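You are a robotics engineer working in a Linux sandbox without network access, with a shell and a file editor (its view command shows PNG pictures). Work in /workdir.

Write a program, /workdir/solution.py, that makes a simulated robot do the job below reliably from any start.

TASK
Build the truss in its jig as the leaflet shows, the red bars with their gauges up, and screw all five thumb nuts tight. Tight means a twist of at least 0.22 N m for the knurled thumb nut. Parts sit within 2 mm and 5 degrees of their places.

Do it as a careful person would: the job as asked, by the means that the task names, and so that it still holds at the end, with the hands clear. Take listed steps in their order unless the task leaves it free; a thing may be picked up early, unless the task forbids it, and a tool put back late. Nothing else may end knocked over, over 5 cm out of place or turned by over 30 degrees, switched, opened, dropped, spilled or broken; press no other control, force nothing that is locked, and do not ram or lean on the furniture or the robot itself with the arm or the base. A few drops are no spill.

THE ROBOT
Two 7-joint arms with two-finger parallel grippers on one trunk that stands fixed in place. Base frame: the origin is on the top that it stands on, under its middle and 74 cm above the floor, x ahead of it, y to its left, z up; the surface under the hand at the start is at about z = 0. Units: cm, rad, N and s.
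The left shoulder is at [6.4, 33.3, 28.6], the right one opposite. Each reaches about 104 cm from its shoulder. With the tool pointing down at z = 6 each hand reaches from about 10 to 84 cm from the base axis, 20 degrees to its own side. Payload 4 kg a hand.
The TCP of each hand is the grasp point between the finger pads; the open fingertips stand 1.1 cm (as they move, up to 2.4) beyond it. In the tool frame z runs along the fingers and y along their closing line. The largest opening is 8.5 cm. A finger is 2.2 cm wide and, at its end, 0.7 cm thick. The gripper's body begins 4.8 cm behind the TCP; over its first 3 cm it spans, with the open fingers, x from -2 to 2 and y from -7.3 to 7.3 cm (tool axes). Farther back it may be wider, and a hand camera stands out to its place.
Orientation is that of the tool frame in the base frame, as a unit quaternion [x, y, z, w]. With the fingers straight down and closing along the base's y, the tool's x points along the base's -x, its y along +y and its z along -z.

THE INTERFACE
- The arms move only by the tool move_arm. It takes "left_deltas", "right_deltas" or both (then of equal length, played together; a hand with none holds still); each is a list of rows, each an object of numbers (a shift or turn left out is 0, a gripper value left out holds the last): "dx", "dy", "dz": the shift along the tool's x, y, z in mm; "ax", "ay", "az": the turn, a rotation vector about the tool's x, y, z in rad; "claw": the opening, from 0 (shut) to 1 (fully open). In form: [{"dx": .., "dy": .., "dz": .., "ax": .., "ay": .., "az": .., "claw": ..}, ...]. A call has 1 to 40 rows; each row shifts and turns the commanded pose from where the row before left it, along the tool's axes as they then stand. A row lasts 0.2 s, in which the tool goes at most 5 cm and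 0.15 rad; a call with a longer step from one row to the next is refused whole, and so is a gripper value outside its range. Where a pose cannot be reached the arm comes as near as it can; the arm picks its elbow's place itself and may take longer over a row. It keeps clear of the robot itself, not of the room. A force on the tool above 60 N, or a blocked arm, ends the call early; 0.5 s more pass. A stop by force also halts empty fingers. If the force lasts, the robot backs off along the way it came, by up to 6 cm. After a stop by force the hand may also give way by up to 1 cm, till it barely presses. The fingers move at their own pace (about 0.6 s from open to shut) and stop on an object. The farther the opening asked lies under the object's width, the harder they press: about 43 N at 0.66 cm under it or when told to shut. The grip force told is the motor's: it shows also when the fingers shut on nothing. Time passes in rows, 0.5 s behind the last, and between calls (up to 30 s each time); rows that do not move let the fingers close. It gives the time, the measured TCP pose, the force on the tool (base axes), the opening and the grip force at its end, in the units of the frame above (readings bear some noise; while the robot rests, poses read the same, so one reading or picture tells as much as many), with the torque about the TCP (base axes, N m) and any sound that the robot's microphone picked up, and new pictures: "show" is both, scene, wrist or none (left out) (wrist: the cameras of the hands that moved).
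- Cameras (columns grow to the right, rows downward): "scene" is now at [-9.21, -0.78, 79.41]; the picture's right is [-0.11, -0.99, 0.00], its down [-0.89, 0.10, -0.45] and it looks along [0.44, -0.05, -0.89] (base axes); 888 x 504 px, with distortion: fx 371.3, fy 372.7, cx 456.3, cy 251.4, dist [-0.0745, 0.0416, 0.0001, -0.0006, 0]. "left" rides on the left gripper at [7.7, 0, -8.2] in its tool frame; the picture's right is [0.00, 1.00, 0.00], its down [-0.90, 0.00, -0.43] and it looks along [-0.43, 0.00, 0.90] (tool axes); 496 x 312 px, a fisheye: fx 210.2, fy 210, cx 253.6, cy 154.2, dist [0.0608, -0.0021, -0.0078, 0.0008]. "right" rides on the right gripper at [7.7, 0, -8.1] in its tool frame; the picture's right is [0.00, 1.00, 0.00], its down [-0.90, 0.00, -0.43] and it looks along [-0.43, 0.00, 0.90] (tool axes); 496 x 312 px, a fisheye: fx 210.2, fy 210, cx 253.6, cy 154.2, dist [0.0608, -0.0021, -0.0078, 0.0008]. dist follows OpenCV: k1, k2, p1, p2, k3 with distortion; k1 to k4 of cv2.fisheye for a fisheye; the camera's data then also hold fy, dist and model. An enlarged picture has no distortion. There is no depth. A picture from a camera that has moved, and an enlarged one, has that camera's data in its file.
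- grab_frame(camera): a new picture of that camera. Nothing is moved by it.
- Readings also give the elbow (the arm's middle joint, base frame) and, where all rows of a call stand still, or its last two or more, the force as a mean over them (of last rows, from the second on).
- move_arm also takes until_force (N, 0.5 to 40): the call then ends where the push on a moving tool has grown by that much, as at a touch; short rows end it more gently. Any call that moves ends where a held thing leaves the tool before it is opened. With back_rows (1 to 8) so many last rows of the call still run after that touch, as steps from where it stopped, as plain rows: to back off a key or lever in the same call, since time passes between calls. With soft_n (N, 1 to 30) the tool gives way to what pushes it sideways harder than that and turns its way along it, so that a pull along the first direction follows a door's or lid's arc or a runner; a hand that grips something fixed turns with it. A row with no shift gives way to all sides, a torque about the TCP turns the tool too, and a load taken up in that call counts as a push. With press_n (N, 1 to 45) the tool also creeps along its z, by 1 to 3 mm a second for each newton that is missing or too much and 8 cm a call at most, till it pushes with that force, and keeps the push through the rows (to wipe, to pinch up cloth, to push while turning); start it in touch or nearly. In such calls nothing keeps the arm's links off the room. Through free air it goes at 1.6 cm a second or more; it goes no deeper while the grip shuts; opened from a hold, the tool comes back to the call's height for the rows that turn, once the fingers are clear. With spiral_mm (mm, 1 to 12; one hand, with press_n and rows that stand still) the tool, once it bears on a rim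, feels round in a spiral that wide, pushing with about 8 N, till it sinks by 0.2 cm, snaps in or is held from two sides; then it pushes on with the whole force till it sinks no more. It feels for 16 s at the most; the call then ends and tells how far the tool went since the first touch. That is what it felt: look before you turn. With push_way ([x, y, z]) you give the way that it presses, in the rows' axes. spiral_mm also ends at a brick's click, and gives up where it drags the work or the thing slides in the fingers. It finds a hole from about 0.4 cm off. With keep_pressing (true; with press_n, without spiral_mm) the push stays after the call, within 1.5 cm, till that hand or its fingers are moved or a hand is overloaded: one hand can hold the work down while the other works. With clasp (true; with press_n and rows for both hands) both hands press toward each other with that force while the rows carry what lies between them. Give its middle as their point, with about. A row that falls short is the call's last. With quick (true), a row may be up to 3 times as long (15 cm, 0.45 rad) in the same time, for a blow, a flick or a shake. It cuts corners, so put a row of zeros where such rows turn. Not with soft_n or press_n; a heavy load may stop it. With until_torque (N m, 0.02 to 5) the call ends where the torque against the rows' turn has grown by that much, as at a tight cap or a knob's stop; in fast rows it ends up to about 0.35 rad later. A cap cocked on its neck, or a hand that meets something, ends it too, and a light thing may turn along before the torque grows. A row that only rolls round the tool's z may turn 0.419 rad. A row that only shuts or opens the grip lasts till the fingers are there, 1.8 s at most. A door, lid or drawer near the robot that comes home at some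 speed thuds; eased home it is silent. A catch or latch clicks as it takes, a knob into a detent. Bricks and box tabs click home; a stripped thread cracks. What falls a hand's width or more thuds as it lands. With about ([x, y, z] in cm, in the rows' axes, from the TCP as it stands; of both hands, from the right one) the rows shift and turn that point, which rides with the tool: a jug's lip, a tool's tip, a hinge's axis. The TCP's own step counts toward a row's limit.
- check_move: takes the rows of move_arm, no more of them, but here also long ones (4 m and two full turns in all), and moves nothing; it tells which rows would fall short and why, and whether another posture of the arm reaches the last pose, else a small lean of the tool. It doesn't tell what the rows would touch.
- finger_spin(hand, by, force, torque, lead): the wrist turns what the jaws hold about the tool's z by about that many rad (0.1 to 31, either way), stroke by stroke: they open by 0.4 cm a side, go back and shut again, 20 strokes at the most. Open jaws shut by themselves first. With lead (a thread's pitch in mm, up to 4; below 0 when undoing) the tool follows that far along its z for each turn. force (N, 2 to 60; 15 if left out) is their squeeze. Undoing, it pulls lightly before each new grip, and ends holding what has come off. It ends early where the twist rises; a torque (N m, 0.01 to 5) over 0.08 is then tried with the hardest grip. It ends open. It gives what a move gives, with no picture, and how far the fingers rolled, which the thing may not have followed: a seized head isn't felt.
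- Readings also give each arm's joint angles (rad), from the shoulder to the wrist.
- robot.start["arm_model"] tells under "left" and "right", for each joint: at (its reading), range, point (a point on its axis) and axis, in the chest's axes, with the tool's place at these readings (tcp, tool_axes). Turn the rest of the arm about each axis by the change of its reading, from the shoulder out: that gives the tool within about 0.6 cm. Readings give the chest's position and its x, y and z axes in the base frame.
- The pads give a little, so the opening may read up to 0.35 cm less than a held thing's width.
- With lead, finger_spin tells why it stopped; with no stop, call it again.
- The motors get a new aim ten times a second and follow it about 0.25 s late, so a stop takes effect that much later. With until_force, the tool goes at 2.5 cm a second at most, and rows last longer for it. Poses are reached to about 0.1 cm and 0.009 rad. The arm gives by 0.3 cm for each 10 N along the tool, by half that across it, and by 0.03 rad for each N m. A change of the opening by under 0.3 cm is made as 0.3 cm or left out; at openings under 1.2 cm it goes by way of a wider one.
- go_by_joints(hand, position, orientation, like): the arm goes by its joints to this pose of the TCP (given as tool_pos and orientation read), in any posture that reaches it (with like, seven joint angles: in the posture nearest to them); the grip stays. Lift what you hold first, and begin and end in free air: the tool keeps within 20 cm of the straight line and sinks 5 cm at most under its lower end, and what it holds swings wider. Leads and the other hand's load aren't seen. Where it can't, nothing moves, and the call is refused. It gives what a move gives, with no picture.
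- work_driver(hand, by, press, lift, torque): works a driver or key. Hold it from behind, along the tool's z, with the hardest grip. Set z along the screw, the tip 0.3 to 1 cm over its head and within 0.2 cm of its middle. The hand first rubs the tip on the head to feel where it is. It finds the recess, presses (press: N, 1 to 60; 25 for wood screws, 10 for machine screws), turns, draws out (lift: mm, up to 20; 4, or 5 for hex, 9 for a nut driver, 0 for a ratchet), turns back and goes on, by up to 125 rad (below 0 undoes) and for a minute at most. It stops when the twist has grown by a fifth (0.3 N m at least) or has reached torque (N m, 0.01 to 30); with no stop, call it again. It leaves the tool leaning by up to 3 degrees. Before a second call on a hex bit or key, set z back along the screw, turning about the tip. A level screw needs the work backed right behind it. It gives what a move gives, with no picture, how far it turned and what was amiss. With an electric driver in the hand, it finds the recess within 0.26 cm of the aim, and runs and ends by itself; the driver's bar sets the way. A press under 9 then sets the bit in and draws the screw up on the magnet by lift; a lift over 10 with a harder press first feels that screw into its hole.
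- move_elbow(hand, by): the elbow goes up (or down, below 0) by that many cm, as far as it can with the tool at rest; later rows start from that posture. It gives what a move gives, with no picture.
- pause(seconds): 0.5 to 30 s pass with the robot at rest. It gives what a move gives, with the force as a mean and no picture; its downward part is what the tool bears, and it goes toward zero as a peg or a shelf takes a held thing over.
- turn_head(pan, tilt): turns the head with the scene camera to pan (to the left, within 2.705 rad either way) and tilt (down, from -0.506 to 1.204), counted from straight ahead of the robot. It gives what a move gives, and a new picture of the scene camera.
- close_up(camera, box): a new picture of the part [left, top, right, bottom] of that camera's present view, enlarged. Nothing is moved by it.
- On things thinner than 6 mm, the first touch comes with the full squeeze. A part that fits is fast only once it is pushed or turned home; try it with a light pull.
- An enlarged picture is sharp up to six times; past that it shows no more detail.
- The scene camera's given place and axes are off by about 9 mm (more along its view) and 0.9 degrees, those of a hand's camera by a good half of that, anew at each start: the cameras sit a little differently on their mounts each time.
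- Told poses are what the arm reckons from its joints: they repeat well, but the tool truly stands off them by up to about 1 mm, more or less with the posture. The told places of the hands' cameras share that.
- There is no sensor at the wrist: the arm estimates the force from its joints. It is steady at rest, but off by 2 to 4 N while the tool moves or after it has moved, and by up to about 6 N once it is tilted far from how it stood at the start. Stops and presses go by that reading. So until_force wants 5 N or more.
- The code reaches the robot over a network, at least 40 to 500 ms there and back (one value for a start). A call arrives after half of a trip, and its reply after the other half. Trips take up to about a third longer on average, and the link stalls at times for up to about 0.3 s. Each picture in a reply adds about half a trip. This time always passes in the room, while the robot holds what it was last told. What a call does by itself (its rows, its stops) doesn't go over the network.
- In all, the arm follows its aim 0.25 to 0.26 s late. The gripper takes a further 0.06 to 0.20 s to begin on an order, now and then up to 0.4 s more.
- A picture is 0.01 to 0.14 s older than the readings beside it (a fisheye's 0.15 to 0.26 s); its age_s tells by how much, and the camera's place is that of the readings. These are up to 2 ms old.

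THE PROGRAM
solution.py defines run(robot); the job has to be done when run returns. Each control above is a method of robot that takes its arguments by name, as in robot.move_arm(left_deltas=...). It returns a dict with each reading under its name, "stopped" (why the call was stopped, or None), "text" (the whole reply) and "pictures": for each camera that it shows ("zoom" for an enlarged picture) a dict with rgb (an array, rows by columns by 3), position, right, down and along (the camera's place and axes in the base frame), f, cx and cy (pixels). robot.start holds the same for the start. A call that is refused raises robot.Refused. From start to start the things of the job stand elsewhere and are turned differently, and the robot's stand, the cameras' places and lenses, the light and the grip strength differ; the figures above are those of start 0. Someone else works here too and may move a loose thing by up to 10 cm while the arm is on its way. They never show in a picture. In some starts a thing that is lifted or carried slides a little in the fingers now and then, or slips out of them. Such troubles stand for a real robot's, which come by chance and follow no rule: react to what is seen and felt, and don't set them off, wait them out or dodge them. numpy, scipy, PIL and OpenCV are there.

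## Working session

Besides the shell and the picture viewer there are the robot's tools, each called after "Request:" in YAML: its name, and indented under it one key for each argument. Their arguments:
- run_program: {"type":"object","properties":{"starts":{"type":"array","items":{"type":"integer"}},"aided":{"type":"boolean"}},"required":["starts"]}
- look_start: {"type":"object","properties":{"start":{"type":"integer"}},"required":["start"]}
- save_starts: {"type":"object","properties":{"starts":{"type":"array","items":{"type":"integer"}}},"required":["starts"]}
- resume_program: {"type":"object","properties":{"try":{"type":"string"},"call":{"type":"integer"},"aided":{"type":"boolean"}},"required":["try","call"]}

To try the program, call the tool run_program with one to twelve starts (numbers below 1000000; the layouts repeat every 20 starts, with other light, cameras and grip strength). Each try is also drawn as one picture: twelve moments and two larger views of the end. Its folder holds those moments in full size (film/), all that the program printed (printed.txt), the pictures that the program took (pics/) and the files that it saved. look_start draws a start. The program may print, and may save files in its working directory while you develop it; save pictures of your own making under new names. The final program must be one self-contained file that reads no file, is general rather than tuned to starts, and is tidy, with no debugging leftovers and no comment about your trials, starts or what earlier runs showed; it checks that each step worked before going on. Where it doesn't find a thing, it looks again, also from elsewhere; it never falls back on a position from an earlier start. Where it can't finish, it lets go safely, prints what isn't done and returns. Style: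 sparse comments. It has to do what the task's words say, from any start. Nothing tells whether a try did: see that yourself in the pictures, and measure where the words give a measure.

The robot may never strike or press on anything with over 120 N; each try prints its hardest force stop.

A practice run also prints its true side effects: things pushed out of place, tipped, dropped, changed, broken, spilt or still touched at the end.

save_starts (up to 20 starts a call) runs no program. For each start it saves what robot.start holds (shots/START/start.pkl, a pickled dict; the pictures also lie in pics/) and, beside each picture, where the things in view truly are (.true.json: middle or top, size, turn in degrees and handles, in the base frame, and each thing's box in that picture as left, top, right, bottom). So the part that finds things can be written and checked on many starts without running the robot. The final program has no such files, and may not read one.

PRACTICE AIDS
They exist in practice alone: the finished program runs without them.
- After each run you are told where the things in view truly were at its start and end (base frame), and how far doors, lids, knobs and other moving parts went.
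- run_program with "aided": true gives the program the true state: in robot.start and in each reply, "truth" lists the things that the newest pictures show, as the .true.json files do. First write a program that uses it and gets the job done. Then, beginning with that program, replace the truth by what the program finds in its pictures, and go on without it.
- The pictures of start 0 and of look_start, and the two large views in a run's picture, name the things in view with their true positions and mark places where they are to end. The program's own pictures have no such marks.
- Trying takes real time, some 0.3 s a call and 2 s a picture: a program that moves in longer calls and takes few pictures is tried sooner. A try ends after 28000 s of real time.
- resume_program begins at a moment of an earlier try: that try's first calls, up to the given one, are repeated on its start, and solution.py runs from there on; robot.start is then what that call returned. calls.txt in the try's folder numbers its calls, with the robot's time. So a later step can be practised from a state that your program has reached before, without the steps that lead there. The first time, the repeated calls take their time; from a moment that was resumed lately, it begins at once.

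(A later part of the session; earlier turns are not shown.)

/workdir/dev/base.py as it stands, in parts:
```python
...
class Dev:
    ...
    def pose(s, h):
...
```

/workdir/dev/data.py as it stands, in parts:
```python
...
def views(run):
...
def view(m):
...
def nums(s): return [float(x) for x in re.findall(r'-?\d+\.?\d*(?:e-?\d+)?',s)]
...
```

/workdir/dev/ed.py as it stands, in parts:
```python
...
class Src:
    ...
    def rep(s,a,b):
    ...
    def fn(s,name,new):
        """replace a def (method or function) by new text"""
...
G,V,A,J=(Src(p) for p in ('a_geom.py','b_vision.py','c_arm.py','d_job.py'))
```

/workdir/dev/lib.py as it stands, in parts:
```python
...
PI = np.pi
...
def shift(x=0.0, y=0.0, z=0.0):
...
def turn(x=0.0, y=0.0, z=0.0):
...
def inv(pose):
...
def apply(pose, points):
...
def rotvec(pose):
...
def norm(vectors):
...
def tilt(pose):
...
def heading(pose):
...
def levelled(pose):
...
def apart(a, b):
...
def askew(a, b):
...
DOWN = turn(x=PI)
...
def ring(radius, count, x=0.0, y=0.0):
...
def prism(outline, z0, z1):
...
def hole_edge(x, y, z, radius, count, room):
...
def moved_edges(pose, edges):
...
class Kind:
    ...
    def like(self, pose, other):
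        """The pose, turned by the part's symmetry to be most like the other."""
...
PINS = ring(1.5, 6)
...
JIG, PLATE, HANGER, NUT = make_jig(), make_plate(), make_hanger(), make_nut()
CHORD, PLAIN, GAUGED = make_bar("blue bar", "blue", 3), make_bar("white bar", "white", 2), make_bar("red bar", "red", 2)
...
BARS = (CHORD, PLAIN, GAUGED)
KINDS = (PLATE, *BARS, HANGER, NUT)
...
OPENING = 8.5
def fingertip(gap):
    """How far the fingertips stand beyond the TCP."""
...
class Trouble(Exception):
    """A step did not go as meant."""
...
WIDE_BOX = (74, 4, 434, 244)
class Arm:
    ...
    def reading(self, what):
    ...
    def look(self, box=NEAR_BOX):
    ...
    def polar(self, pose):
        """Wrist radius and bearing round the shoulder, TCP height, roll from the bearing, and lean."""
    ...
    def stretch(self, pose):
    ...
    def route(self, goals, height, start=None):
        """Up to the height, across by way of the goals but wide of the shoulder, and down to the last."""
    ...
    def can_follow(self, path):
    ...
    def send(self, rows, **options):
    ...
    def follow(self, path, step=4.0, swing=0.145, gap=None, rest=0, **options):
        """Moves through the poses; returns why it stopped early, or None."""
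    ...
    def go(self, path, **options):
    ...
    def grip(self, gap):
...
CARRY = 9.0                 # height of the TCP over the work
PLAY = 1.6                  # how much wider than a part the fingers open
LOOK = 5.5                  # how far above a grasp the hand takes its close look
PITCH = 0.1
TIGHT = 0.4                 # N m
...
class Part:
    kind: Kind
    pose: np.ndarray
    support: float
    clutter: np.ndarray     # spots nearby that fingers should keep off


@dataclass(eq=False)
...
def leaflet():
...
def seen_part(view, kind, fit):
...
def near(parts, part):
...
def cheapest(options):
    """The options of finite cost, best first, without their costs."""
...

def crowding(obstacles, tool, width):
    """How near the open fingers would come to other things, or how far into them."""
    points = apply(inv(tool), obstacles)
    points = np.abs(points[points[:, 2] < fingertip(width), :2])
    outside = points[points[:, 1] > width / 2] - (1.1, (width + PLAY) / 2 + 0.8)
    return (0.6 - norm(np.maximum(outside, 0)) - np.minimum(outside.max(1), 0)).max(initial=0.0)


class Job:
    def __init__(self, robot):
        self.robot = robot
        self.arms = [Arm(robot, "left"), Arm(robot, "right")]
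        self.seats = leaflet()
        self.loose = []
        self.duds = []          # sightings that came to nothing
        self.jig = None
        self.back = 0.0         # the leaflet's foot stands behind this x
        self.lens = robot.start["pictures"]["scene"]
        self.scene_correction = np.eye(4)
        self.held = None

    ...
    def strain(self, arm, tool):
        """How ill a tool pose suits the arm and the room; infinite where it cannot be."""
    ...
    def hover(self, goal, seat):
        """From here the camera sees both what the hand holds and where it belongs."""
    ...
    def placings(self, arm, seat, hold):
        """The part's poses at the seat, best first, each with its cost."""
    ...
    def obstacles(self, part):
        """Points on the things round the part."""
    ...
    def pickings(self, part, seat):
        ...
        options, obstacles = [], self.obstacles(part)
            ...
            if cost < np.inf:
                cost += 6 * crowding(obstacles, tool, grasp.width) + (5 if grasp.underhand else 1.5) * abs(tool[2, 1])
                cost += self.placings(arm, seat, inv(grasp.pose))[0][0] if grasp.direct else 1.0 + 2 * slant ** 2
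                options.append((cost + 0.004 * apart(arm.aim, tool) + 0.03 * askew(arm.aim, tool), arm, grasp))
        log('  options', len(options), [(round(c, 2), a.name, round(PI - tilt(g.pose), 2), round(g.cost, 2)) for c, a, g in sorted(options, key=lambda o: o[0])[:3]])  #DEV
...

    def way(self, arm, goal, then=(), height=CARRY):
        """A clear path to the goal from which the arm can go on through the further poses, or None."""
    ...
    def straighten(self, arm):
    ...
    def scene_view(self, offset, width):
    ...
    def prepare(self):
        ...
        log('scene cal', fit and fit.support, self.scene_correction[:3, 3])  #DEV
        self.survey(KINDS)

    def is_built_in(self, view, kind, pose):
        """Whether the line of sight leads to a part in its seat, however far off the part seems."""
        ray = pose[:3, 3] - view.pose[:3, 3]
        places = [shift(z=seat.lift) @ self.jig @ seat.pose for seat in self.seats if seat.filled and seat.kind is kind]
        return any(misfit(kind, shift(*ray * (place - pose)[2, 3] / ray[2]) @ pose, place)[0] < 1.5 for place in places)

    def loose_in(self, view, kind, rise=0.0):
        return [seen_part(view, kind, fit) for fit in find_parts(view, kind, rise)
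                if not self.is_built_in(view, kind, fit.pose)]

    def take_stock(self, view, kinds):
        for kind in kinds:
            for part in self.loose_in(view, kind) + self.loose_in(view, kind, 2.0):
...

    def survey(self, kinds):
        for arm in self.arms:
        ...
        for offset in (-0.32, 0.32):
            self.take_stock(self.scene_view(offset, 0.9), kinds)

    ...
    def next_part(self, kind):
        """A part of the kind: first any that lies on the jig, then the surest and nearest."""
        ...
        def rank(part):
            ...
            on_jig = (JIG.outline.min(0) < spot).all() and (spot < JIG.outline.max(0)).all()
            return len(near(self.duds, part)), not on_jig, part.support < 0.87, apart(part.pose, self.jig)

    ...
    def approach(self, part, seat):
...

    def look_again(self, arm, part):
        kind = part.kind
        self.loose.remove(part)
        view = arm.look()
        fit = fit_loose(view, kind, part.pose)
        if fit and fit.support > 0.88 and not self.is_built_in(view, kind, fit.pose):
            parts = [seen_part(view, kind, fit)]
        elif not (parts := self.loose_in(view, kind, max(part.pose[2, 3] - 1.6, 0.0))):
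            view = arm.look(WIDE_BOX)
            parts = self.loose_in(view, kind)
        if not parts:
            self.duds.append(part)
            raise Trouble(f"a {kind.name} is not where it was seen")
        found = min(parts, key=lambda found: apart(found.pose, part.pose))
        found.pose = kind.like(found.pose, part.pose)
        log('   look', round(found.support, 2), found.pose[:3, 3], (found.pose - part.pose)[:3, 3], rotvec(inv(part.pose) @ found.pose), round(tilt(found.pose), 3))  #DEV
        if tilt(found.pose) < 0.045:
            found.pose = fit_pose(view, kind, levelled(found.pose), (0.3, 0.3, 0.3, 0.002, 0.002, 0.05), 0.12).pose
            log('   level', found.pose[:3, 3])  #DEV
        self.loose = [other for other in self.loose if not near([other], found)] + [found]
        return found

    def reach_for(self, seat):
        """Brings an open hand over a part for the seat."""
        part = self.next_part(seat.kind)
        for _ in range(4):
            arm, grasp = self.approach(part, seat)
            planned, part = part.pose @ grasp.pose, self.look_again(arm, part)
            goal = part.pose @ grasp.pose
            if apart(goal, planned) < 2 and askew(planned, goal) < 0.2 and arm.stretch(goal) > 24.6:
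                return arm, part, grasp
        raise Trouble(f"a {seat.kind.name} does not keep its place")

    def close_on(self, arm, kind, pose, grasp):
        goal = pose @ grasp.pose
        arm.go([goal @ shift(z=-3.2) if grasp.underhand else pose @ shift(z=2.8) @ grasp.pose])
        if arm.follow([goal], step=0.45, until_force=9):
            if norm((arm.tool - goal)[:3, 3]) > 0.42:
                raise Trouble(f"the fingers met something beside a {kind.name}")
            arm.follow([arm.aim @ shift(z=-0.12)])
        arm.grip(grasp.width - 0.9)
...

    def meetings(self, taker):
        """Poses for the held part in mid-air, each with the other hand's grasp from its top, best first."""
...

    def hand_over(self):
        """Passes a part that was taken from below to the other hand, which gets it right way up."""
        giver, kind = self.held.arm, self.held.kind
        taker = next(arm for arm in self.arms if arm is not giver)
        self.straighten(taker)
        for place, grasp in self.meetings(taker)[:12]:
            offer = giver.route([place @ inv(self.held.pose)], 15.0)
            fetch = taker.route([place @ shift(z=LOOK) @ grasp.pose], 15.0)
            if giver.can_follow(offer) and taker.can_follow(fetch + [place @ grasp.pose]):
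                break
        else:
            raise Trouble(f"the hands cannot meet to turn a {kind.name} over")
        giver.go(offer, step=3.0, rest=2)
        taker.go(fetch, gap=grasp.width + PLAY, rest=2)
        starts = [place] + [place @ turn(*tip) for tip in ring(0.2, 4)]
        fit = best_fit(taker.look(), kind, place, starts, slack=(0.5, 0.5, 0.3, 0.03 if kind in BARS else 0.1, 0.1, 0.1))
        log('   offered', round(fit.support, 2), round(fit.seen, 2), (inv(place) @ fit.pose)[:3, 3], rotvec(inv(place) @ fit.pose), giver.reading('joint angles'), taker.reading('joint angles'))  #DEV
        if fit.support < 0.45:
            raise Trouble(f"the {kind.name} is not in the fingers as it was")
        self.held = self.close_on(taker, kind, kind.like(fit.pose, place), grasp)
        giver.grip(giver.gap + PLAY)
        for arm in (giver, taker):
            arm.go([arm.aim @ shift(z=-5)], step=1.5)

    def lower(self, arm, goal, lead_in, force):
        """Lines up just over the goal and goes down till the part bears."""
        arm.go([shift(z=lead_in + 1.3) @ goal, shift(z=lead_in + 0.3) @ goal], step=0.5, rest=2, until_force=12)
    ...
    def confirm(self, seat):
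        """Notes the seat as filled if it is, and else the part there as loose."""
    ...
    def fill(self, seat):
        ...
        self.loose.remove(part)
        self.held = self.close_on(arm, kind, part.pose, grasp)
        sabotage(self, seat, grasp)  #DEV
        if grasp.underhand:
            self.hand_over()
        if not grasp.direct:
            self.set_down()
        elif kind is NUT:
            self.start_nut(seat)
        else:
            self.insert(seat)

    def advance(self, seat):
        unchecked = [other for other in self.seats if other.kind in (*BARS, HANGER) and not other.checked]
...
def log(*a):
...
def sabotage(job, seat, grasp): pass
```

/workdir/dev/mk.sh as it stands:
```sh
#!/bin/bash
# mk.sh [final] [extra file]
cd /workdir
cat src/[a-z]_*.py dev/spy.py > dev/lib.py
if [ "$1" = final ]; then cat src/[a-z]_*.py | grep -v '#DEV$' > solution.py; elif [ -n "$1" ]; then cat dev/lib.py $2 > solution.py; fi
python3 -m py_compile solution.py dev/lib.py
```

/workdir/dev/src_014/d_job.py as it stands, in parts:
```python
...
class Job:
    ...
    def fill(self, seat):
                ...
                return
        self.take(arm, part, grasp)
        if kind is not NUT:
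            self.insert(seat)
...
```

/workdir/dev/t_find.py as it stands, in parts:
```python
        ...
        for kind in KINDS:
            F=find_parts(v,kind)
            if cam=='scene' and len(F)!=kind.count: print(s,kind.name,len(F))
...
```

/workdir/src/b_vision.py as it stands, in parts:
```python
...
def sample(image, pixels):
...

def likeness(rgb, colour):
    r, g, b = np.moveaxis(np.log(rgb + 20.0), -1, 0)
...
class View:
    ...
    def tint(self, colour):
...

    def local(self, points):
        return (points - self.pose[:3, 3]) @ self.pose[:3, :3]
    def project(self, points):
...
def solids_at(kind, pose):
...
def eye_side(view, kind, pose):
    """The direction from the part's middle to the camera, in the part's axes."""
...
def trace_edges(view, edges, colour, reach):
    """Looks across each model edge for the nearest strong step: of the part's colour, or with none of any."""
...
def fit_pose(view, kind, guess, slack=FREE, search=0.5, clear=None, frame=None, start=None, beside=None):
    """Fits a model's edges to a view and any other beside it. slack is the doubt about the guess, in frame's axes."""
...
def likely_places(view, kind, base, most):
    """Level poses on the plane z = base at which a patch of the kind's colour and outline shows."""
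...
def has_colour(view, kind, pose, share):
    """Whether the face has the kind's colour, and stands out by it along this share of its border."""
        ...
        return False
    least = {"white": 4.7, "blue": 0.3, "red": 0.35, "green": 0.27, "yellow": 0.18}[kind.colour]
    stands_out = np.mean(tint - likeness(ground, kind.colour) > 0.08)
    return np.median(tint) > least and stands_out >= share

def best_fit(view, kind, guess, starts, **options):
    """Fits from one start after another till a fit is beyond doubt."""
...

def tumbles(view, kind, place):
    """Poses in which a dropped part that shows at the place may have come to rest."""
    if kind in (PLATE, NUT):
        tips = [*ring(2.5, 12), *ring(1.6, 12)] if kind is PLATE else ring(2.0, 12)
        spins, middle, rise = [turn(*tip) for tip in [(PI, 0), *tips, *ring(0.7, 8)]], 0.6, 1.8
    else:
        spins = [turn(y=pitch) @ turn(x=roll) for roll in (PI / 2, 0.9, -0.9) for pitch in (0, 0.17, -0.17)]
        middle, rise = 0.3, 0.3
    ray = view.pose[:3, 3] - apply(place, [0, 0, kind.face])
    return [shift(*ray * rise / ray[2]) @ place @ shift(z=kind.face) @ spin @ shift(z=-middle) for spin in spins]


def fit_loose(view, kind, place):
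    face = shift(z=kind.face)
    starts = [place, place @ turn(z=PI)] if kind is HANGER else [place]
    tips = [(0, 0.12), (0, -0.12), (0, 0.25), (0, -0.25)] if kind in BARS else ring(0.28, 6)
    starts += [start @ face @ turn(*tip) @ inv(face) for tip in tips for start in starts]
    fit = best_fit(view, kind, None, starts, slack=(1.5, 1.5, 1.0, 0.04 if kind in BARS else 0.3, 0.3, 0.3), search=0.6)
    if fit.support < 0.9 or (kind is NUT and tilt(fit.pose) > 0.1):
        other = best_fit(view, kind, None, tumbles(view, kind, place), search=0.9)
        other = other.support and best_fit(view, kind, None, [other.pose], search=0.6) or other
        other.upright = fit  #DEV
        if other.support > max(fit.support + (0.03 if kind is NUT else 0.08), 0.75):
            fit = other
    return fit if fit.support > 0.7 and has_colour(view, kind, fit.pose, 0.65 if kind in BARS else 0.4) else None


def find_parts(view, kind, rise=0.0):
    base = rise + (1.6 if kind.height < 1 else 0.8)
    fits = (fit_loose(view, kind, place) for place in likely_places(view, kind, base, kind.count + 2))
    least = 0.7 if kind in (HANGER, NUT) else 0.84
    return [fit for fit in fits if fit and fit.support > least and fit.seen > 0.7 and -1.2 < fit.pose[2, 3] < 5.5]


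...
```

```bash
cd /workdir/dev && export OMP_NUM_THREADS=1 && cat > e.py <<'E'
from ed import *
V.rep('''def likeness(rgb, colour):''','''FAINTEST = {"white": 4.7, "blue": 0.3, "red": 0.35, "green": 0.27, "yellow": 0.18}


def likeness(rgb, colour):''')
V.rep('''    least = {"white": 4.7, "blue": 0.3, "red": 0.35, "green": 0.27, "yellow": 0.18}[kind.colour]
''','')
V.rep("np.median(tint) > least and","np.median(tint) > FAINTEST[kind.colour] and")
V.rep('''    def local(self, points):''','''    def tint_at(self, colour, points):
        return sample(self.tint(colour), self.project(points))

    def local(self, points):''')
V.fn('tumbles','''
def tumbles(view, kind, place):
    """Poses in which a dropped part that shows at the place may have come to rest."""
    if kind in (PLATE, NUT):
        tips = [*ring(2.5, 12), *ring(1.6, 12)] if kind is PLATE else ring(2.0, 12)
        spins, middle, rises = [turn(*tip) for tip in [(PI, 0), *tips, *ring(0.7, 8)]], 0.6, (1.8, 0.0)
    else:
        spins = [turn(y=pitch) @ turn(x=roll) for roll in (PI / 2, 0.9, -0.9) for pitch in (0, 0.17, -0.17)]
        middle, rises = 0.3, (0.3, 1.5, -0.9)
    spot = apply(place, [0, 0, kind.face])
    ray, level = view.pose[:3, 3] - spot, turn(z=np.arctan2(place[1, 0], place[0, 0]))
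    return [shift(*spot + ray * rise / ray[2]) @ level @ spin @ shift(z=-middle)
            for rise in rises for spin in [*spins, turn()]]


def is_bright_bar(view, pose):
    """Tells a white bar on its edge from lettering and from the grey rails of the rack."""
    ridge = apply(shift(z=0.35) @ pose, [[x, 0, 0.3] for x in np.linspace(-4.4, 4.4, 45)])
    return np.percentile(view.tint_at("white", ridge), 15) > np.percentile(view.tint("white"), 99) - 0.3


def is_face_down(view, kind, pose):
    """Whether a gauge or a plate's pins are on the other face than the pose has them."""
    rise = eye_side(view, kind, pose)[2]
    z = kind.face * (rise > 0)
    if kind is GAUGED and abs(rise) > 0.25:
        patch = apply(pose, [[x, 0, z] for x in (-0.4, 0, 0.4)])
        return view.tint_at("red" if rise > 0 else "yellow", patch).min() > 0.35
    if kind is PLATE and abs(rise) > 0.5 and tilt(pose) > 0.3:
        pins = moved_edges(pose, np.vstack([hole_edge(*pin, z, 0.23, 8, 0.18) for pin in PINS]))
        return (trace_edges(view, pins, None, 2.0)[2].mean() > 0.4) != (rise > 0)
    return False
''')
V.fn('fit_loose','''
def fit_loose(view, kind, place, tumbled=True, beside=None):
    face = shift(z=kind.face)
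    starts = [place, place @ turn(z=PI)] if kind is HANGER else [place]
    tips = [(0, 0.12), (0, -0.12), (0, 0.25), (0, -0.25)] if kind in BARS else ring(0.28, 6)
    starts += [start @ face @ turn(*tip) @ inv(face) for tip in tips for start in starts]
    slack = 1.5, 1.5, 1.0, 0.04 if kind in BARS and not beside else 0.3, 0.3, 0.3
    fit = best_fit(view, kind, None, starts, slack=slack, search=0.6, beside=beside)
    if tumbled and (fit.support < 0.9 or (kind is NUT and tilt(fit.pose) > 0.1)):
        other = best_fit(view, kind, None, tumbles(view, kind, place), search=0.9, beside=beside)
        if other.support:
            other = fit_pose(view, kind, other.pose, beside=beside)
        other.upright = fit  #DEV
        if other.support > max(fit.support + (0.03 if kind is NUT else 0.08), 0.74):
            fit = other if kind is not PLAIN or is_bright_bar(view, other.pose) else fit
    if fit.support < 0.7 or not has_colour(view, kind, fit.pose, 0.65 if kind in BARS else 0.4):
        return None
    if any(is_face_down(eye, kind, fit.pose) for eye in (view, beside) if eye):
        fit.pose = fit.pose @ face @ DOWN
    return fit
''')
V.fn('find_parts','''
def find_parts(view, kind, rise=0.0, tumbled=True):
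    places = likely_places(view, kind, rise + (1.6 if kind.height < 1 else 0.8), kind.count + 2)
    core = prism(0.4 * kind.outline, kind.face, kind.face)
    fits = (fit_loose(view, kind, place, tumbled) for place in places
            if view.tint_at(kind.colour, apply(place, core)).max() > FAINTEST[kind.colour])
    least = 0.7 if tumbled or kind in (HANGER, NUT) else 0.84
    return [fit for fit in fits if fit and fit.support > least and fit.seen > 0.7 and -1.2 < fit.pose[2, 3] < 6.5]
''')
E
python3 e.py && ./mk.sh && cat t_find.py t_look.py
```

```text
from data import *
C=pickle.load(open('cal6.pkl','rb'))
R={}
for s in S6:
    T=truth(s)
    for cam,w,v in load(s):
        if w!='parts' and cam!='scene': continue
        v.pose=v.told@C[s,cam]; t0=time.time()
        for kind in KINDS:
            F=find_parts(v,kind)
            if cam=='scene' and len(F)!=kind.count: print(s,kind.name,len(F))
            for f in F:
                c=apply(f.pose,[0,0,kind.height/2])
                tt=[t for t in T if NAME[t['name']] is kind and norm(np.array(t['centre'][:2])-c[:2])<1.5]
                r=R.setdefault((cam=='scene',kind.name),([],[]))
                if tt: r[0].append([f.support,norm((c-tt[0]['centre'])[:2]),abs(c[2]-tt[0]['centre'][2]),abs(np.degrees(tilt(f.pose))-tt[0]['tilt'])])
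                elif kind is not NUT or c[0]>36 or c[1]>0: r[1].append((s,*c.round().astype(int).tolist()[:2],float(f.support.round(2))))
for k,(a,b) in sorted(R.items()):
    a=np.array(a); print(k,len(a),'sup',np.sort(a[:,0])[:3].round(2),'med',np.median(a,0).round(2),'max',a.max(0)[1:].round(1),'| false',b[:8])
from data import *
C=pickle.load(open('cal6.pkl','rb'))
def crop(v,items,c,half,scale):
    im=draw(v,items,scale); p=((v.project(np.array(c,float))+.5)*scale).astype(int)
    im=np.pad(im,((400,400),(400,400),(0,0)))
    return im[p[1]+400-half:p[1]+400+half,p[0]+400-half:p[0]+400+half]
ims=[]
for s in (0,10):
    v=load(s)[0][2]; v.pose=v.told@C[s,'scene']
    for nm in ('load hanger','knurled thumb nut'):
        t=[t for t in truth(s) if t['name']==nm][0]; k=NAME[nm]
        p=shift(*t['centre'][:2],t['centre'][2]-k.height/2)@turn(z=np.radians(t['yaw']))
        ft=fit_pose(v,k,p,(1.5,1.5,.3,.3,.3,.3),0.6)
        ims.append(crop(v,[(k,ft.pose,(255,0,255))],t['centre'],130,4))
cal={'left':shift(0.406,-0.172,1.452)@turn(-0.0042,-0.0051,0.0013),'right':shift(0.07,0.15,0.55)@turn(0,0.017,0.001)}
for fn,cam,nm in [('hang0','left','load hanger'),('hang1','left','load hanger'),('nut0','right','knurled thumb nut'),('nut1','right','knurled thumb nut')]:
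    r=pickle.load(open(f'../runs/003_start19/{fn}.pkl','rb'))
    pic=r['pictures']['zoom'] if 'pictures' in r else r
    v=View(pic,cal[cam]); k=NAME[nm]
    ts=[t for t in truth(19) if t['name']==nm]; t=min(ts,key=lambda t:norm(v.project(np.array(t['centre']))-248))
    p=shift(*t['centre'][:2],t['centre'][2]-k.height/2)@turn(z=np.radians(t['yaw']))
    ft=fit_pose(v,k,p,(1.5,1.5,.3,.3,.3,.3),0.6); print(fn,ft.support,(ft.pose-p)[:3,3],tilt(ft.pose),v.f/v.local(p[:3,3])[2])
    im=crop(v,[(k,ft.pose,(255,0,255))],t['centre'],130,1)
    ims.append(im)
sheet(ims,4,'../v/m.png')
```

```bash
cd /workdir/dev && export OMP_NUM_THREADS=1 && cat > e.py <<'E'
from ed import *
J.rep('''    clutter: np.ndarray     # spots nearby that fingers should keep off
''','''    clutter: np.ndarray     # spots nearby that fingers should keep off
    sure: bool = False      # measured from two sides
''')
J.rep('''        self.duds = []          # sightings that came to nothing
''','''        self.duds = []          # sightings that came to nothing
        self.misses = []        # tool poses at which a grasp failed
''')
J.rep('''                options.append((cost + 0.004 * apart''','''                cost += 1.5 * sum(apart(miss, tool) < 1 and askew(miss, tool) < 0.4 for miss in self.misses)
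                options.append((cost + 0.004 * apart''')
J.fn('is_built_in','''
    def is_built_in(self, view, kind, pose):
        """Whether the line of sight leads to a part in its seat, however far off the part seems."""
        spine = [[x * (kind in BARS), 0, kind.face / 2] for x in (-5, 5)]
        rays = apply(pose, spine) - view.pose[:3, 3]
        for seat in self.seats:
            if seat.filled and seat.kind is kind:
                ends = apply(shift(z=seat.lift) @ self.jig @ seat.pose, spine) - view.pose[:3, 3]
                if any(norm(rays * way[:, 2:] / rays[:, 2:] - way).max() < 1.3 for way in (ends, ends[::-1])):
                    return True
        return False
''')
J.fn('loose_in','''
    def loose_in(self, view, kind, rise=0.0, tumbled=True):
        return [seen_part(view, kind, fit) for fit in find_parts(view, kind, rise, tumbled)
                if not self.is_built_in(view, kind, fit.pose)]
''')
J.fn('take_stock','''
    def take_stock(self, view, kinds, tumbled=True):
        for kind in kinds:
            parts = [part for rise in (0.0, 2.0) for part in self.loose_in(view, kind, rise, tumbled)]
            for part in sorted(parts, key=lambda part: part.doubtful):
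                if not near(self.loose, part) and len(near(self.duds, part)) < 2:
                    self.loose.append(part)
                    log('  found', kind.name, part.pose[:3, 3], round(tilt(part.pose), 2), round(part.support, 2))  #DEV
                    if not part.doubtful:
                        self.back = max(self.back, solids_at(kind, part.pose)[0][:, 0].max())
''')
J.rep('''    sure: bool = False      # measured from two sides
''','''    sure: bool = False      # measured from two sides

    @property
    def doubtful(self):
        return self.support < 0.87 or tilt(self.pose) > 0.35
''')
J.rep("def survey(self, kinds):","def survey(self, kinds, tumbled=True):")
J.rep("self.take_stock(self.scene_view(offset, 0.9), kinds)","self.take_stock(self.scene_view(offset, 0.9), kinds, tumbled)")
J.rep("self.survey(KINDS)","self.survey(KINDS, tumbled=False)")
J.rep("not on_jig, part.support < 0.87, apart","not on_jig, part.doubtful, apart")
J.fn('look_again','''
    def look_again(self, arm, part):
        """Finds the part anew from close by, or the nearest of its kind."""
        kind = part.kind
        self.loose.remove(part)
        view = arm.look()
        fit = fit_loose(view, kind, part.pose)
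        parts = [seen_part(view, kind, fit)] if fit and not self.is_built_in(view, kind, fit.pose) else []
        if not parts or fit.support < 0.88:
            parts += self.loose_in(view, kind, max(part.pose[2, 3] - 1.6, 0.0))
        if not parts:
            view = arm.look(WIDE_BOX)
            parts = self.loose_in(view, kind)
        if not parts:
            self.duds.append(part)
            raise Trouble(f"a {kind.name} is not where it was seen")
        found = min(parts, key=lambda found: apart(found.pose, part.pose) - 20 * found.support)
        found.pose = kind.like(found.pose, part.pose)
        log('   look', round(found.support, 2), found.pose[:3, 3], (found.pose - part.pose)[:3, 3], rotvec(inv(part.pose) @ found.pose), round(tilt(found.pose), 3))  #DEV
        if found.doubtful and apart(found.pose, part.pose) < 3:
            found = self.look_aside(arm, view, found)
        if tilt(found.pose) < 0.045:
            found.pose = fit_pose(view, kind, levelled(found.pose), (0.3, 0.3, 0.3, 0.002, 0.002, 0.05), 0.12).pose
            log('   level', found.pose[:3, 3])  #DEV
        self.loose = [other for other in self.loose if not near([other], found)] + [found]
        return found

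    def look_aside(self, arm, view, part):
        """Fits the part to the view and to a second one from another side."""
        tools = [shift(*part.pose[:3, 3]) @ shift(z=LOOK + 3.5) @ turn(z=heading(arm.aim @ DOWN) + roll) @ DOWN @ turn(y=lean)
                 for roll in (1.0, -1.0) for lean in (0.0, 0.3, -0.3)]
        for tool, in cheapest((self.strain(arm, tool) + PI - tilt(tool), tool) for tool in tools):
            if path := self.way(arm, tool):
                arm.go(path, gap=OPENING, rest=2)
                fit = fit_loose(view, part.kind, part.pose, beside=arm.look())
                log('   aside', fit and (round(fit.support, 2), fit.pose[:3, 3], round(tilt(fit.pose), 2)))  #DEV
                if not fit:
                    self.duds.append(part)
                    raise Trouble(f"a {part.kind.name} does not show from another side")
                return replace(part, pose=fit.pose, sure=True)
        return part
''')
J.fn('reach_for','''
    def reach_for(self, seat):
        """Brings an open hand over a part for the seat."""
        part = self.next_part(seat.kind)
        for _ in range(5):
            arm, grasp = self.approach(part, seat)
            if part.sure:
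                return arm, part, grasp
            planned, part = part.pose @ grasp.pose, self.look_again(arm, part)
            goal = part.pose @ grasp.pose
            if not part.sure and apart(goal, planned) < 2 and askew(planned, goal) < 0.2 and arm.stretch(goal) > 24.6:
                return arm, part, grasp
        raise Trouble(f"a {seat.kind.name} does not keep its place")
''')
J.fn('hand_over','''
    def hand_over(self):
        """Passes a part that was taken from below to the other hand, which gets it right way up."""
        giver, kind = self.held.arm, self.held.kind
        taker = next(arm for arm in self.arms if arm is not giver)
        self.straighten(taker)
        for place, grasp in self.meetings(taker)[:12]:
            offer = giver.route([place @ inv(self.held.pose)], 15.0)
            fetch = taker.route([place @ shift(z=LOOK) @ grasp.pose], 15.0)
            if giver.can_follow(offer):
                giver.go(offer, step=3.0, rest=2)
                if taker.can_follow(fetch + [place @ grasp.pose]):
                    break
        else:
            raise Trouble(f"the hands cannot meet to turn a {kind.name} over")
        taker.go(fetch, gap=grasp.width + PLAY, rest=2)
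        starts = [place] + [place @ turn(*tip) for tip in ring(0.2, 4)]
        fit = best_fit(taker.look(), kind, place, starts, slack=(0.5, 0.5, 0.3, 0.03 if kind in BARS else 0.1, 0.1, 0.1))
        log('   offered', round(fit.support, 2), round(fit.seen, 2), (inv(place) @ fit.pose)[:3, 3], rotvec(inv(place) @ fit.pose), giver.reading('joint angles'), taker.reading('joint angles'))  #DEV
        if fit.support < 0.45:
            raise Trouble(f"the {kind.name} is not in the fingers as it was")
        self.held = self.close_on(taker, kind, kind.like(fit.pose, place), grasp)
        giver.grip(giver.gap + PLAY)
        for arm in (giver, taker):
            arm.go([arm.aim @ shift(z=-5)], step=1.5)
''')
J.rep('''        self.held = self.close_on(arm, kind, part.pose, grasp)
        sabotage(self, seat, grasp)  #DEV
        if grasp.underhand:
            self.hand_over()
        if not grasp.direct:
''','''        try:
            self.held = self.close_on(arm, kind, part.pose, grasp)
        except Trouble:
            self.duds.append(part)
            self.misses.append(part.pose @ grasp.pose)
            raise
        sabotage(self, seat, grasp)  #DEV
        rolled = kind in BARS and (arm.gap < 0.74) != (grasp.width < 0.74)
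        if grasp.underhand and not rolled:
            self.hand_over()
        if rolled or not grasp.direct:
''')
E
python3 e.py && ./mk.sh && grep -h -B1 -A3 "offered" ../runs/015_start10[26]/log.txt | cut -c1-220 | head -40
```

```text
61/133   grip right 5.08 31.3 [0.034 0.    0.007] [5.1, -0.6, -2.2] [-0.276, 0.918, -0.449, 2.068, -1.325, 1.203, 1.656]
72/156    offered 0.94 1.0 [-0.014  0.074 -0.138] [ 0.003 -0.017  0.007] [-0.33, 0.815, -0.52, 2.208, -1.478, 1.042, 2.712] [-0.504, 0.77, -0.473, 2.182, -1.244, 1.15, 1.025]
75/162   grip left 4.39 29.1 [-0.001 -0.019  0.031] [2.4, 1.3, 4.1] [-0.379, 0.822, -0.524, 2.182, -1.384, 1.061, 1.082]
82/181    stop stopped in row 13 (left hand): touch []
82/181    set down [38.234 -5.094  1.314] 0.0
--
126/269   grip left 0.61 34.7 [ 0.028 -0.117 -0.085] [1.2, 3.3, 1.7] [0.278, 0.553, 0.024, 1.925, -0.942, 1.063, 0.791]
137/291    offered 0.83 1.0 [ 0.084 -0.12   0.018] [-0.002  0.006 -0.005] [0.37, 0.346, 0.009, 2.358, -1.457, 0.733, 0.927] [-0.679, 0.642, -1.243, 2.189, -0.297, 0.389, -0.126]
140/296   grip right 0.94 36.6 [ 0.048  0.033 -0.024] [1.6, -1.1, -0.6] [-0.466, 0.724, -1.131, 2.215, -0.295, 0.195, -0.143]
147/313    stop stopped in row 12 (right hand): touch []
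147/313    set down [21.707 -0.153  1.684] 0.0
--
215/422   grip left 4.28 32.9 [0.049 0.083 0.003] [2.7, 1.2, 2.5] [-0.291, 0.698, -0.499, 2.292, -1.602, 0.906, 0.016]
226/447    offered 0.86 1.0 [-0.045  0.173  0.11 ] [ 0.012 -0.    -0.   ] [-0.225, 0.677, -0.408, 2.293, -1.613, 0.97, 0.016] [-0.953, 1.121, -1.346, 2.302, -0.691, 0.251, 0.787]
229/453   grip right 2.84 32.7 [0.042 0.057 0.011] [3.7, -0.4, -1.9] [-0.782, 1.272, -1.403, 2.309, -0.703, -0.002, 0.813]
236/470    stop stopped in row 13 (right hand): touch []
236/470    set down [38.28  -5.13   1.346] 0.0
--
98/156   grip left 0.61 20.3 [ 0.017  0.083 -0.022] [4.1, 3.1, -1.7] [2.733, -0.621, 1.936, 2.457, -0.463, -0.291, 2.719]
109/180    offered 0.83 1.0 [-0.135 -0.041  0.043] [-0.002  0.01   0.005] [3.046, -0.38, 2.473, 2.445, 0.82, -0.339, 1.41] [0.119, 0.576, -0.101, 1.71, -0.785, 1.176, 0.625]
112/185   grip right 0.91 21.2 [ 0.007 -0.005 -0.022] [1.2, -0.5, 1.8] [0.173, 0.632, -0.141, 1.775, -0.852, 1.03, 0.679]
119/204    stop stopped in row 13 (right hand): touch []
119/204    set down [38.389 15.873  1.682] 0.0
--
164/300   grip left 0.88 21.0 [-0.019 -0.038 -0.001] [5.2, 1.9, -3.6] [-0.225, 0.831, -0.321, 2.18, -1.529, 1.34, 1.908]
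175/325    offered 0.84 1.0 [ 0.01   0.056 -0.197] [-0.    -0.032  0.001] [-0.138, 0.846, -0.197, 2.173, -1.545, 1.428, 1.436] [-0.82, 1.133, -0.937, 2.29, -1.199, 0.78, 1.328]
178/330   grip right 0.88 20.8 [-0.024  0.065  0.047] [1.3, 0.3, 3.5] [-0.696, 1.22, -1.052, 2.334, -1.534, 0.609, 1.614]
185/351    stop stopped in row 12 (right hand): touch []
185/351    set down [22.161 21.     1.679] 0.0
--
201/379   grip left 4.19 17.2 [-0.007  0.014 -0.006] [3.5, 1.5, -1.4] [0.01, 0.627, -0.087, 2.309, -1.634, 1.166, 0.012]
212/403    offered 0.91 1.0 [ 0.09   0.09  -0.012] [ 0.003 -0.003  0.   ] [0.054, 0.625, -0.028, 2.307, -1.634, 1.201, 0.002] [-0.134, 0.546, 0.005, 2.332, -1.433, 1.265, 1.513]
215/410   grip right 2.75 18.0 [0.096 0.023 0.015] [1.3, 0.7, 3.0] [-0.009, 0.607, -0.058, 2.328, -1.616, 1.187, 1.573]
222/428    stop stopped in row 12 (right hand): touch []
222/428    set down [12.41   6.741  1.546] 0.0
```

```bash
cd /workdir/dev && export OMP_NUM_THREADS=1 && cat > e.py <<'E'
from ed import *
J.rep('''PLAY = 1.6                  # how much wider than a part the fingers open
''','''PLAY = 1.6                  # how much wider than a part the fingers open
SNUG = 0.7                  # the same where room is short
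''')
J.fn('crowding','''
def crowding(obstacles, tool, width, play):
    """How near the open fingers would come to other things, or how far into them."""
    points = apply(inv(tool), obstacles)
    points = np.abs(points[points[:, 2] < fingertip(width), :2])
    outside = points[points[:, 1] > width / 2] - (1.1, (width + play) / 2 + 0.8)
    return (0.6 - norm(np.maximum(outside, 0)) - np.minimum(outside.max(1), 0)).max(initial=0.0)
''')
J.rep('''                cost += 6 * crowding(obstacles, tool, grasp.width) + (5 if grasp.underhand else 1.5) * abs(tool[2, 1])
''','''                cost += sum(5 * crowding(obstacles, tool, grasp.width, play) for play in (PLAY, SNUG))
                cost += (5 if grasp.underhand else 1.5) * abs(tool[2, 1])
''')
J.rep('''    def close_on(self, arm, kind, pose, grasp):
        goal = pose @ grasp.pose
        arm.go([goal @ shift(z=-3.2) if grasp.underhand else pose @ shift(z=2.8) @ grasp.pose])
''','''    def close_on(self, arm, kind, pose, grasp):
        goal = pose @ grasp.pose
        arm.go([goal @ shift(z=-3.2) if grasp.underhand else pose @ shift(z=2.8) @ grasp.pose])
''')
J.rep('''    def meetings(self, taker):''','''    def way_out(self, part):
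        """The least level shift that frees the part from under those in their seats."""
        points = apply(part.pose, np.vstack([part.kind.edges[:, :3], *part.kind.solids]))

        def covers(seat, offset):
            local = apply(inv(self.jig @ seat.pose) @ shift(*offset), points)
            inside = (np.abs(local[:, :2]) < seat.kind.outline.max(0) + 0.2).all(1)
            inside &= norm(local[:, :2]) < norm(seat.kind.outline).max() + 0.2
            return seat.filled and (inside & (local[:, 2] < seat.kind.face / 2)).any()

        if any(covers(seat, (0, 0)) for seat in self.seats if seat.kind is not PLATE):
            for offset in np.vstack([ring(radius, 24) for radius in 0.3 * 1.3 ** np.arange(13)]):
                if not any(covers(seat, offset) for seat in self.seats):
                    return shift(*offset, 0.1)
        return None

    def take(self, arm, part, grasp):
        tool = part.pose @ grasp.pose
        if crowding(self.obstacles(part), tool, grasp.width, PLAY) > 0.45:
            log('   snug')  #DEV
            arm.grip(grasp.width + SNUG)
        self.loose.remove(part)
        try:
            self.held = self.close_on(arm, part.kind, part.pose, grasp)
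        except Trouble:
            self.duds.append(part)
            self.misses.append(tool)
            raise
        if (offset := self.way_out(part)) is not None:
            log('   way out', offset[:3, 3])  #DEV
            arm.follow([offset @ arm.aim], step=0.4, until_force=9)

    def meetings(self, taker):''')
J.rep('''        self.loose.remove(part)
        try:
            self.held = self.close_on(arm, kind, part.pose, grasp)
        except Trouble:
            self.duds.append(part)
            self.misses.append(part.pose @ grasp.pose)
            raise
        sabotage''','''        self.take(arm, part, grasp)
        sabotage''')
E
python3 e.py && ./mk.sh && cat > t_reg.py <<'E'
# replay of the close looks of a run: does the new fit_loose agree with the logged pose?
from data import *
R=[]
for d in sorted(glob.glob(f'/workdir/runs/{sys.argv[1]}_start*')):
    run=d.split('/')[-1]; V=views(run)
    for l in open(d+'/log.txt'):
        w=l.split(); n=int(w[0].split('/')[0])
        if w[1]=='seat': k=leaflet()[int(w[2])].kind
        if w[1]=='look':
            x=nums(l)[2:]; p=np.array(x[1:4]); v=view(V[n]); t=time.time()
            F=[f for f in find_parts(v,k,max(p[2]-1.6,0)) if norm(f.pose[:2,3]-p[:2])<2]
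            if not F: print(run,n,k.name,'none',x[0]); continue
            f=F[0]; R.append([k.name,x[0],f.support,norm(f.pose[:3,3]-p),time.time()-t])
            if norm(f.pose[:3,3]-p)>0.25 or f.support<0.87 or tilt(f.pose)>0.3: print(run,n,k.name,x[0],round(f.support,2),f.pose[:3,3]-p,round(tilt(f.pose),2),x[-1])
for name in {r[0] for r in R}:
    a=np.array([r[1:] for r in R if r[0]==name]); print(name,len(a),np.median(a,0),a.min(0)[:2],a.max(0)[2:])
E
python3 t_reg.py 014
```

```text
014_start34 217 blue bar 0.85 0.97 [-0.278 -0.015  0.813] 2.08 0.07
014_start41 427 thumb nut 1.0 1.0 [-0.     0.003 -0.004] 0.33 0.333
014_start41 472 thumb nut 1.0 1.0 [-0.001 -0.    -0.   ] 0.37 0.374
014_start44 507 thumb nut 1.0 1.0 [-0.    -0.005  0.006] 0.35 0.354
014_start48 351 thumb nut 1.0 1.0 [-0.028 -0.001 -0.104] 0.3 0.299
014_start50 594 thumb nut 0.75 0.92 [ 1.072 -0.616  1.278] 2.05 0.708
014_start50 598 thumb nut 0.79 0.88 [ 0.354 -0.201  0.787] 2.92 0.263
014_start50 660 thumb nut 0.8 0.88 [ 1.299 -1.254  1.98 ] 2.05 0.63
thumb nut 48 [1.    1.    0.007 0.036] [0.75  0.885] [2.679 0.842]
white bar 16 [0.92  0.921 0.007 0.964] [0.92  0.908] [0.033 1.547]
load hanger 9 [0.97  0.961 0.004 0.083] [0.93  0.934] [0.02 0.11]
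blue bar 32 [0.96  0.961 0.02  0.224] [0.85  0.921] [0.859 0.622]
red bar 16 [0.965 0.961 0.012 0.305] [0.91  0.908] [0.025 0.932]
gusset plate 57 [1.    1.    0.002 0.047] [0.97  0.983] [0.006 0.086]
```

```bash
cd /workdir/dev && cat > x_sab.py <<'E'


_rng=np.random.default_rng(); _done=set()
def sabotage(job, seat, grasp):
    i=job.seats.index(seat); kind=seat.kind; arm=job.held.arm
    if i in _done or not grasp.direct: return
    _done.add(i)
    if _rng.random()>{PLATE:0.2,NUT:0.55,GAUGED:0.5,HANGER:0.4}.get(kind,0.25): return
    if _rng.random()<0.5:
        hold=job.held.pose; place=job.placings(arm,seat,hold)[0][1]
        path=job.way(arm,job.hover(place@inv(hold),seat))
        if not path: return
        rows=arm.rows(path,3.0,0.145); k=int(_rng.integers(len(rows)//3,len(rows)))
        rows[k]['claw']=min(1,(grasp.width+1.0)/OPENING); arm.send(rows[:k+3]); arm.aim=arm.tool; how='slip'
    else:
        path=None
        for _ in range(300):
            p=apply(job.jig,[_rng.uniform(-15,15),_rng.uniform(-3,13),0]) if _rng.random()>0.3 else arm.aim[:3,3]+_rng.uniform(-4,4,3)
            if kind in BARS: lean=turn(x=_rng.choice([-1,1])*_rng.uniform(0.7,1.3))@turn(y=_rng.uniform(-.2,.2))
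            else: lean=turn(y=-_rng.uniform(0.9,1.3))
            goal=shift(p[0],p[1],10.0)@turn(z=_rng.uniform(-PI,PI))@DOWN@lean
            if 15<p[0]<job.back-7 and job.strain(arm,shift(z=-1.5)@goal)<3 and (path:=job.way(arm,goal,height=12)): break
        if not path: return
        arm.go(path); arm.follow([goal],gap=min(OPENING,job.held.width+3),rest=3); how='toss'
        r,b,z,roll=arm.polar(goal)[:4]
        arm.follow(arm.route([shift(*goal[:3,3])@turn(z=b+roll)@DOWN],13))
    arm.grip(grasp.width-0.9); log('SABOTAGE',how,i,kind.name,arm.tool[:3,3])
    raise Trouble('sabotage')
def _screw(self,seat):
    if self.confirm(seat): seat.tight=True
Job.screw_home=_screw
E
./mk.sh dev dev/x_sab.py
```

```text
(no output)
```

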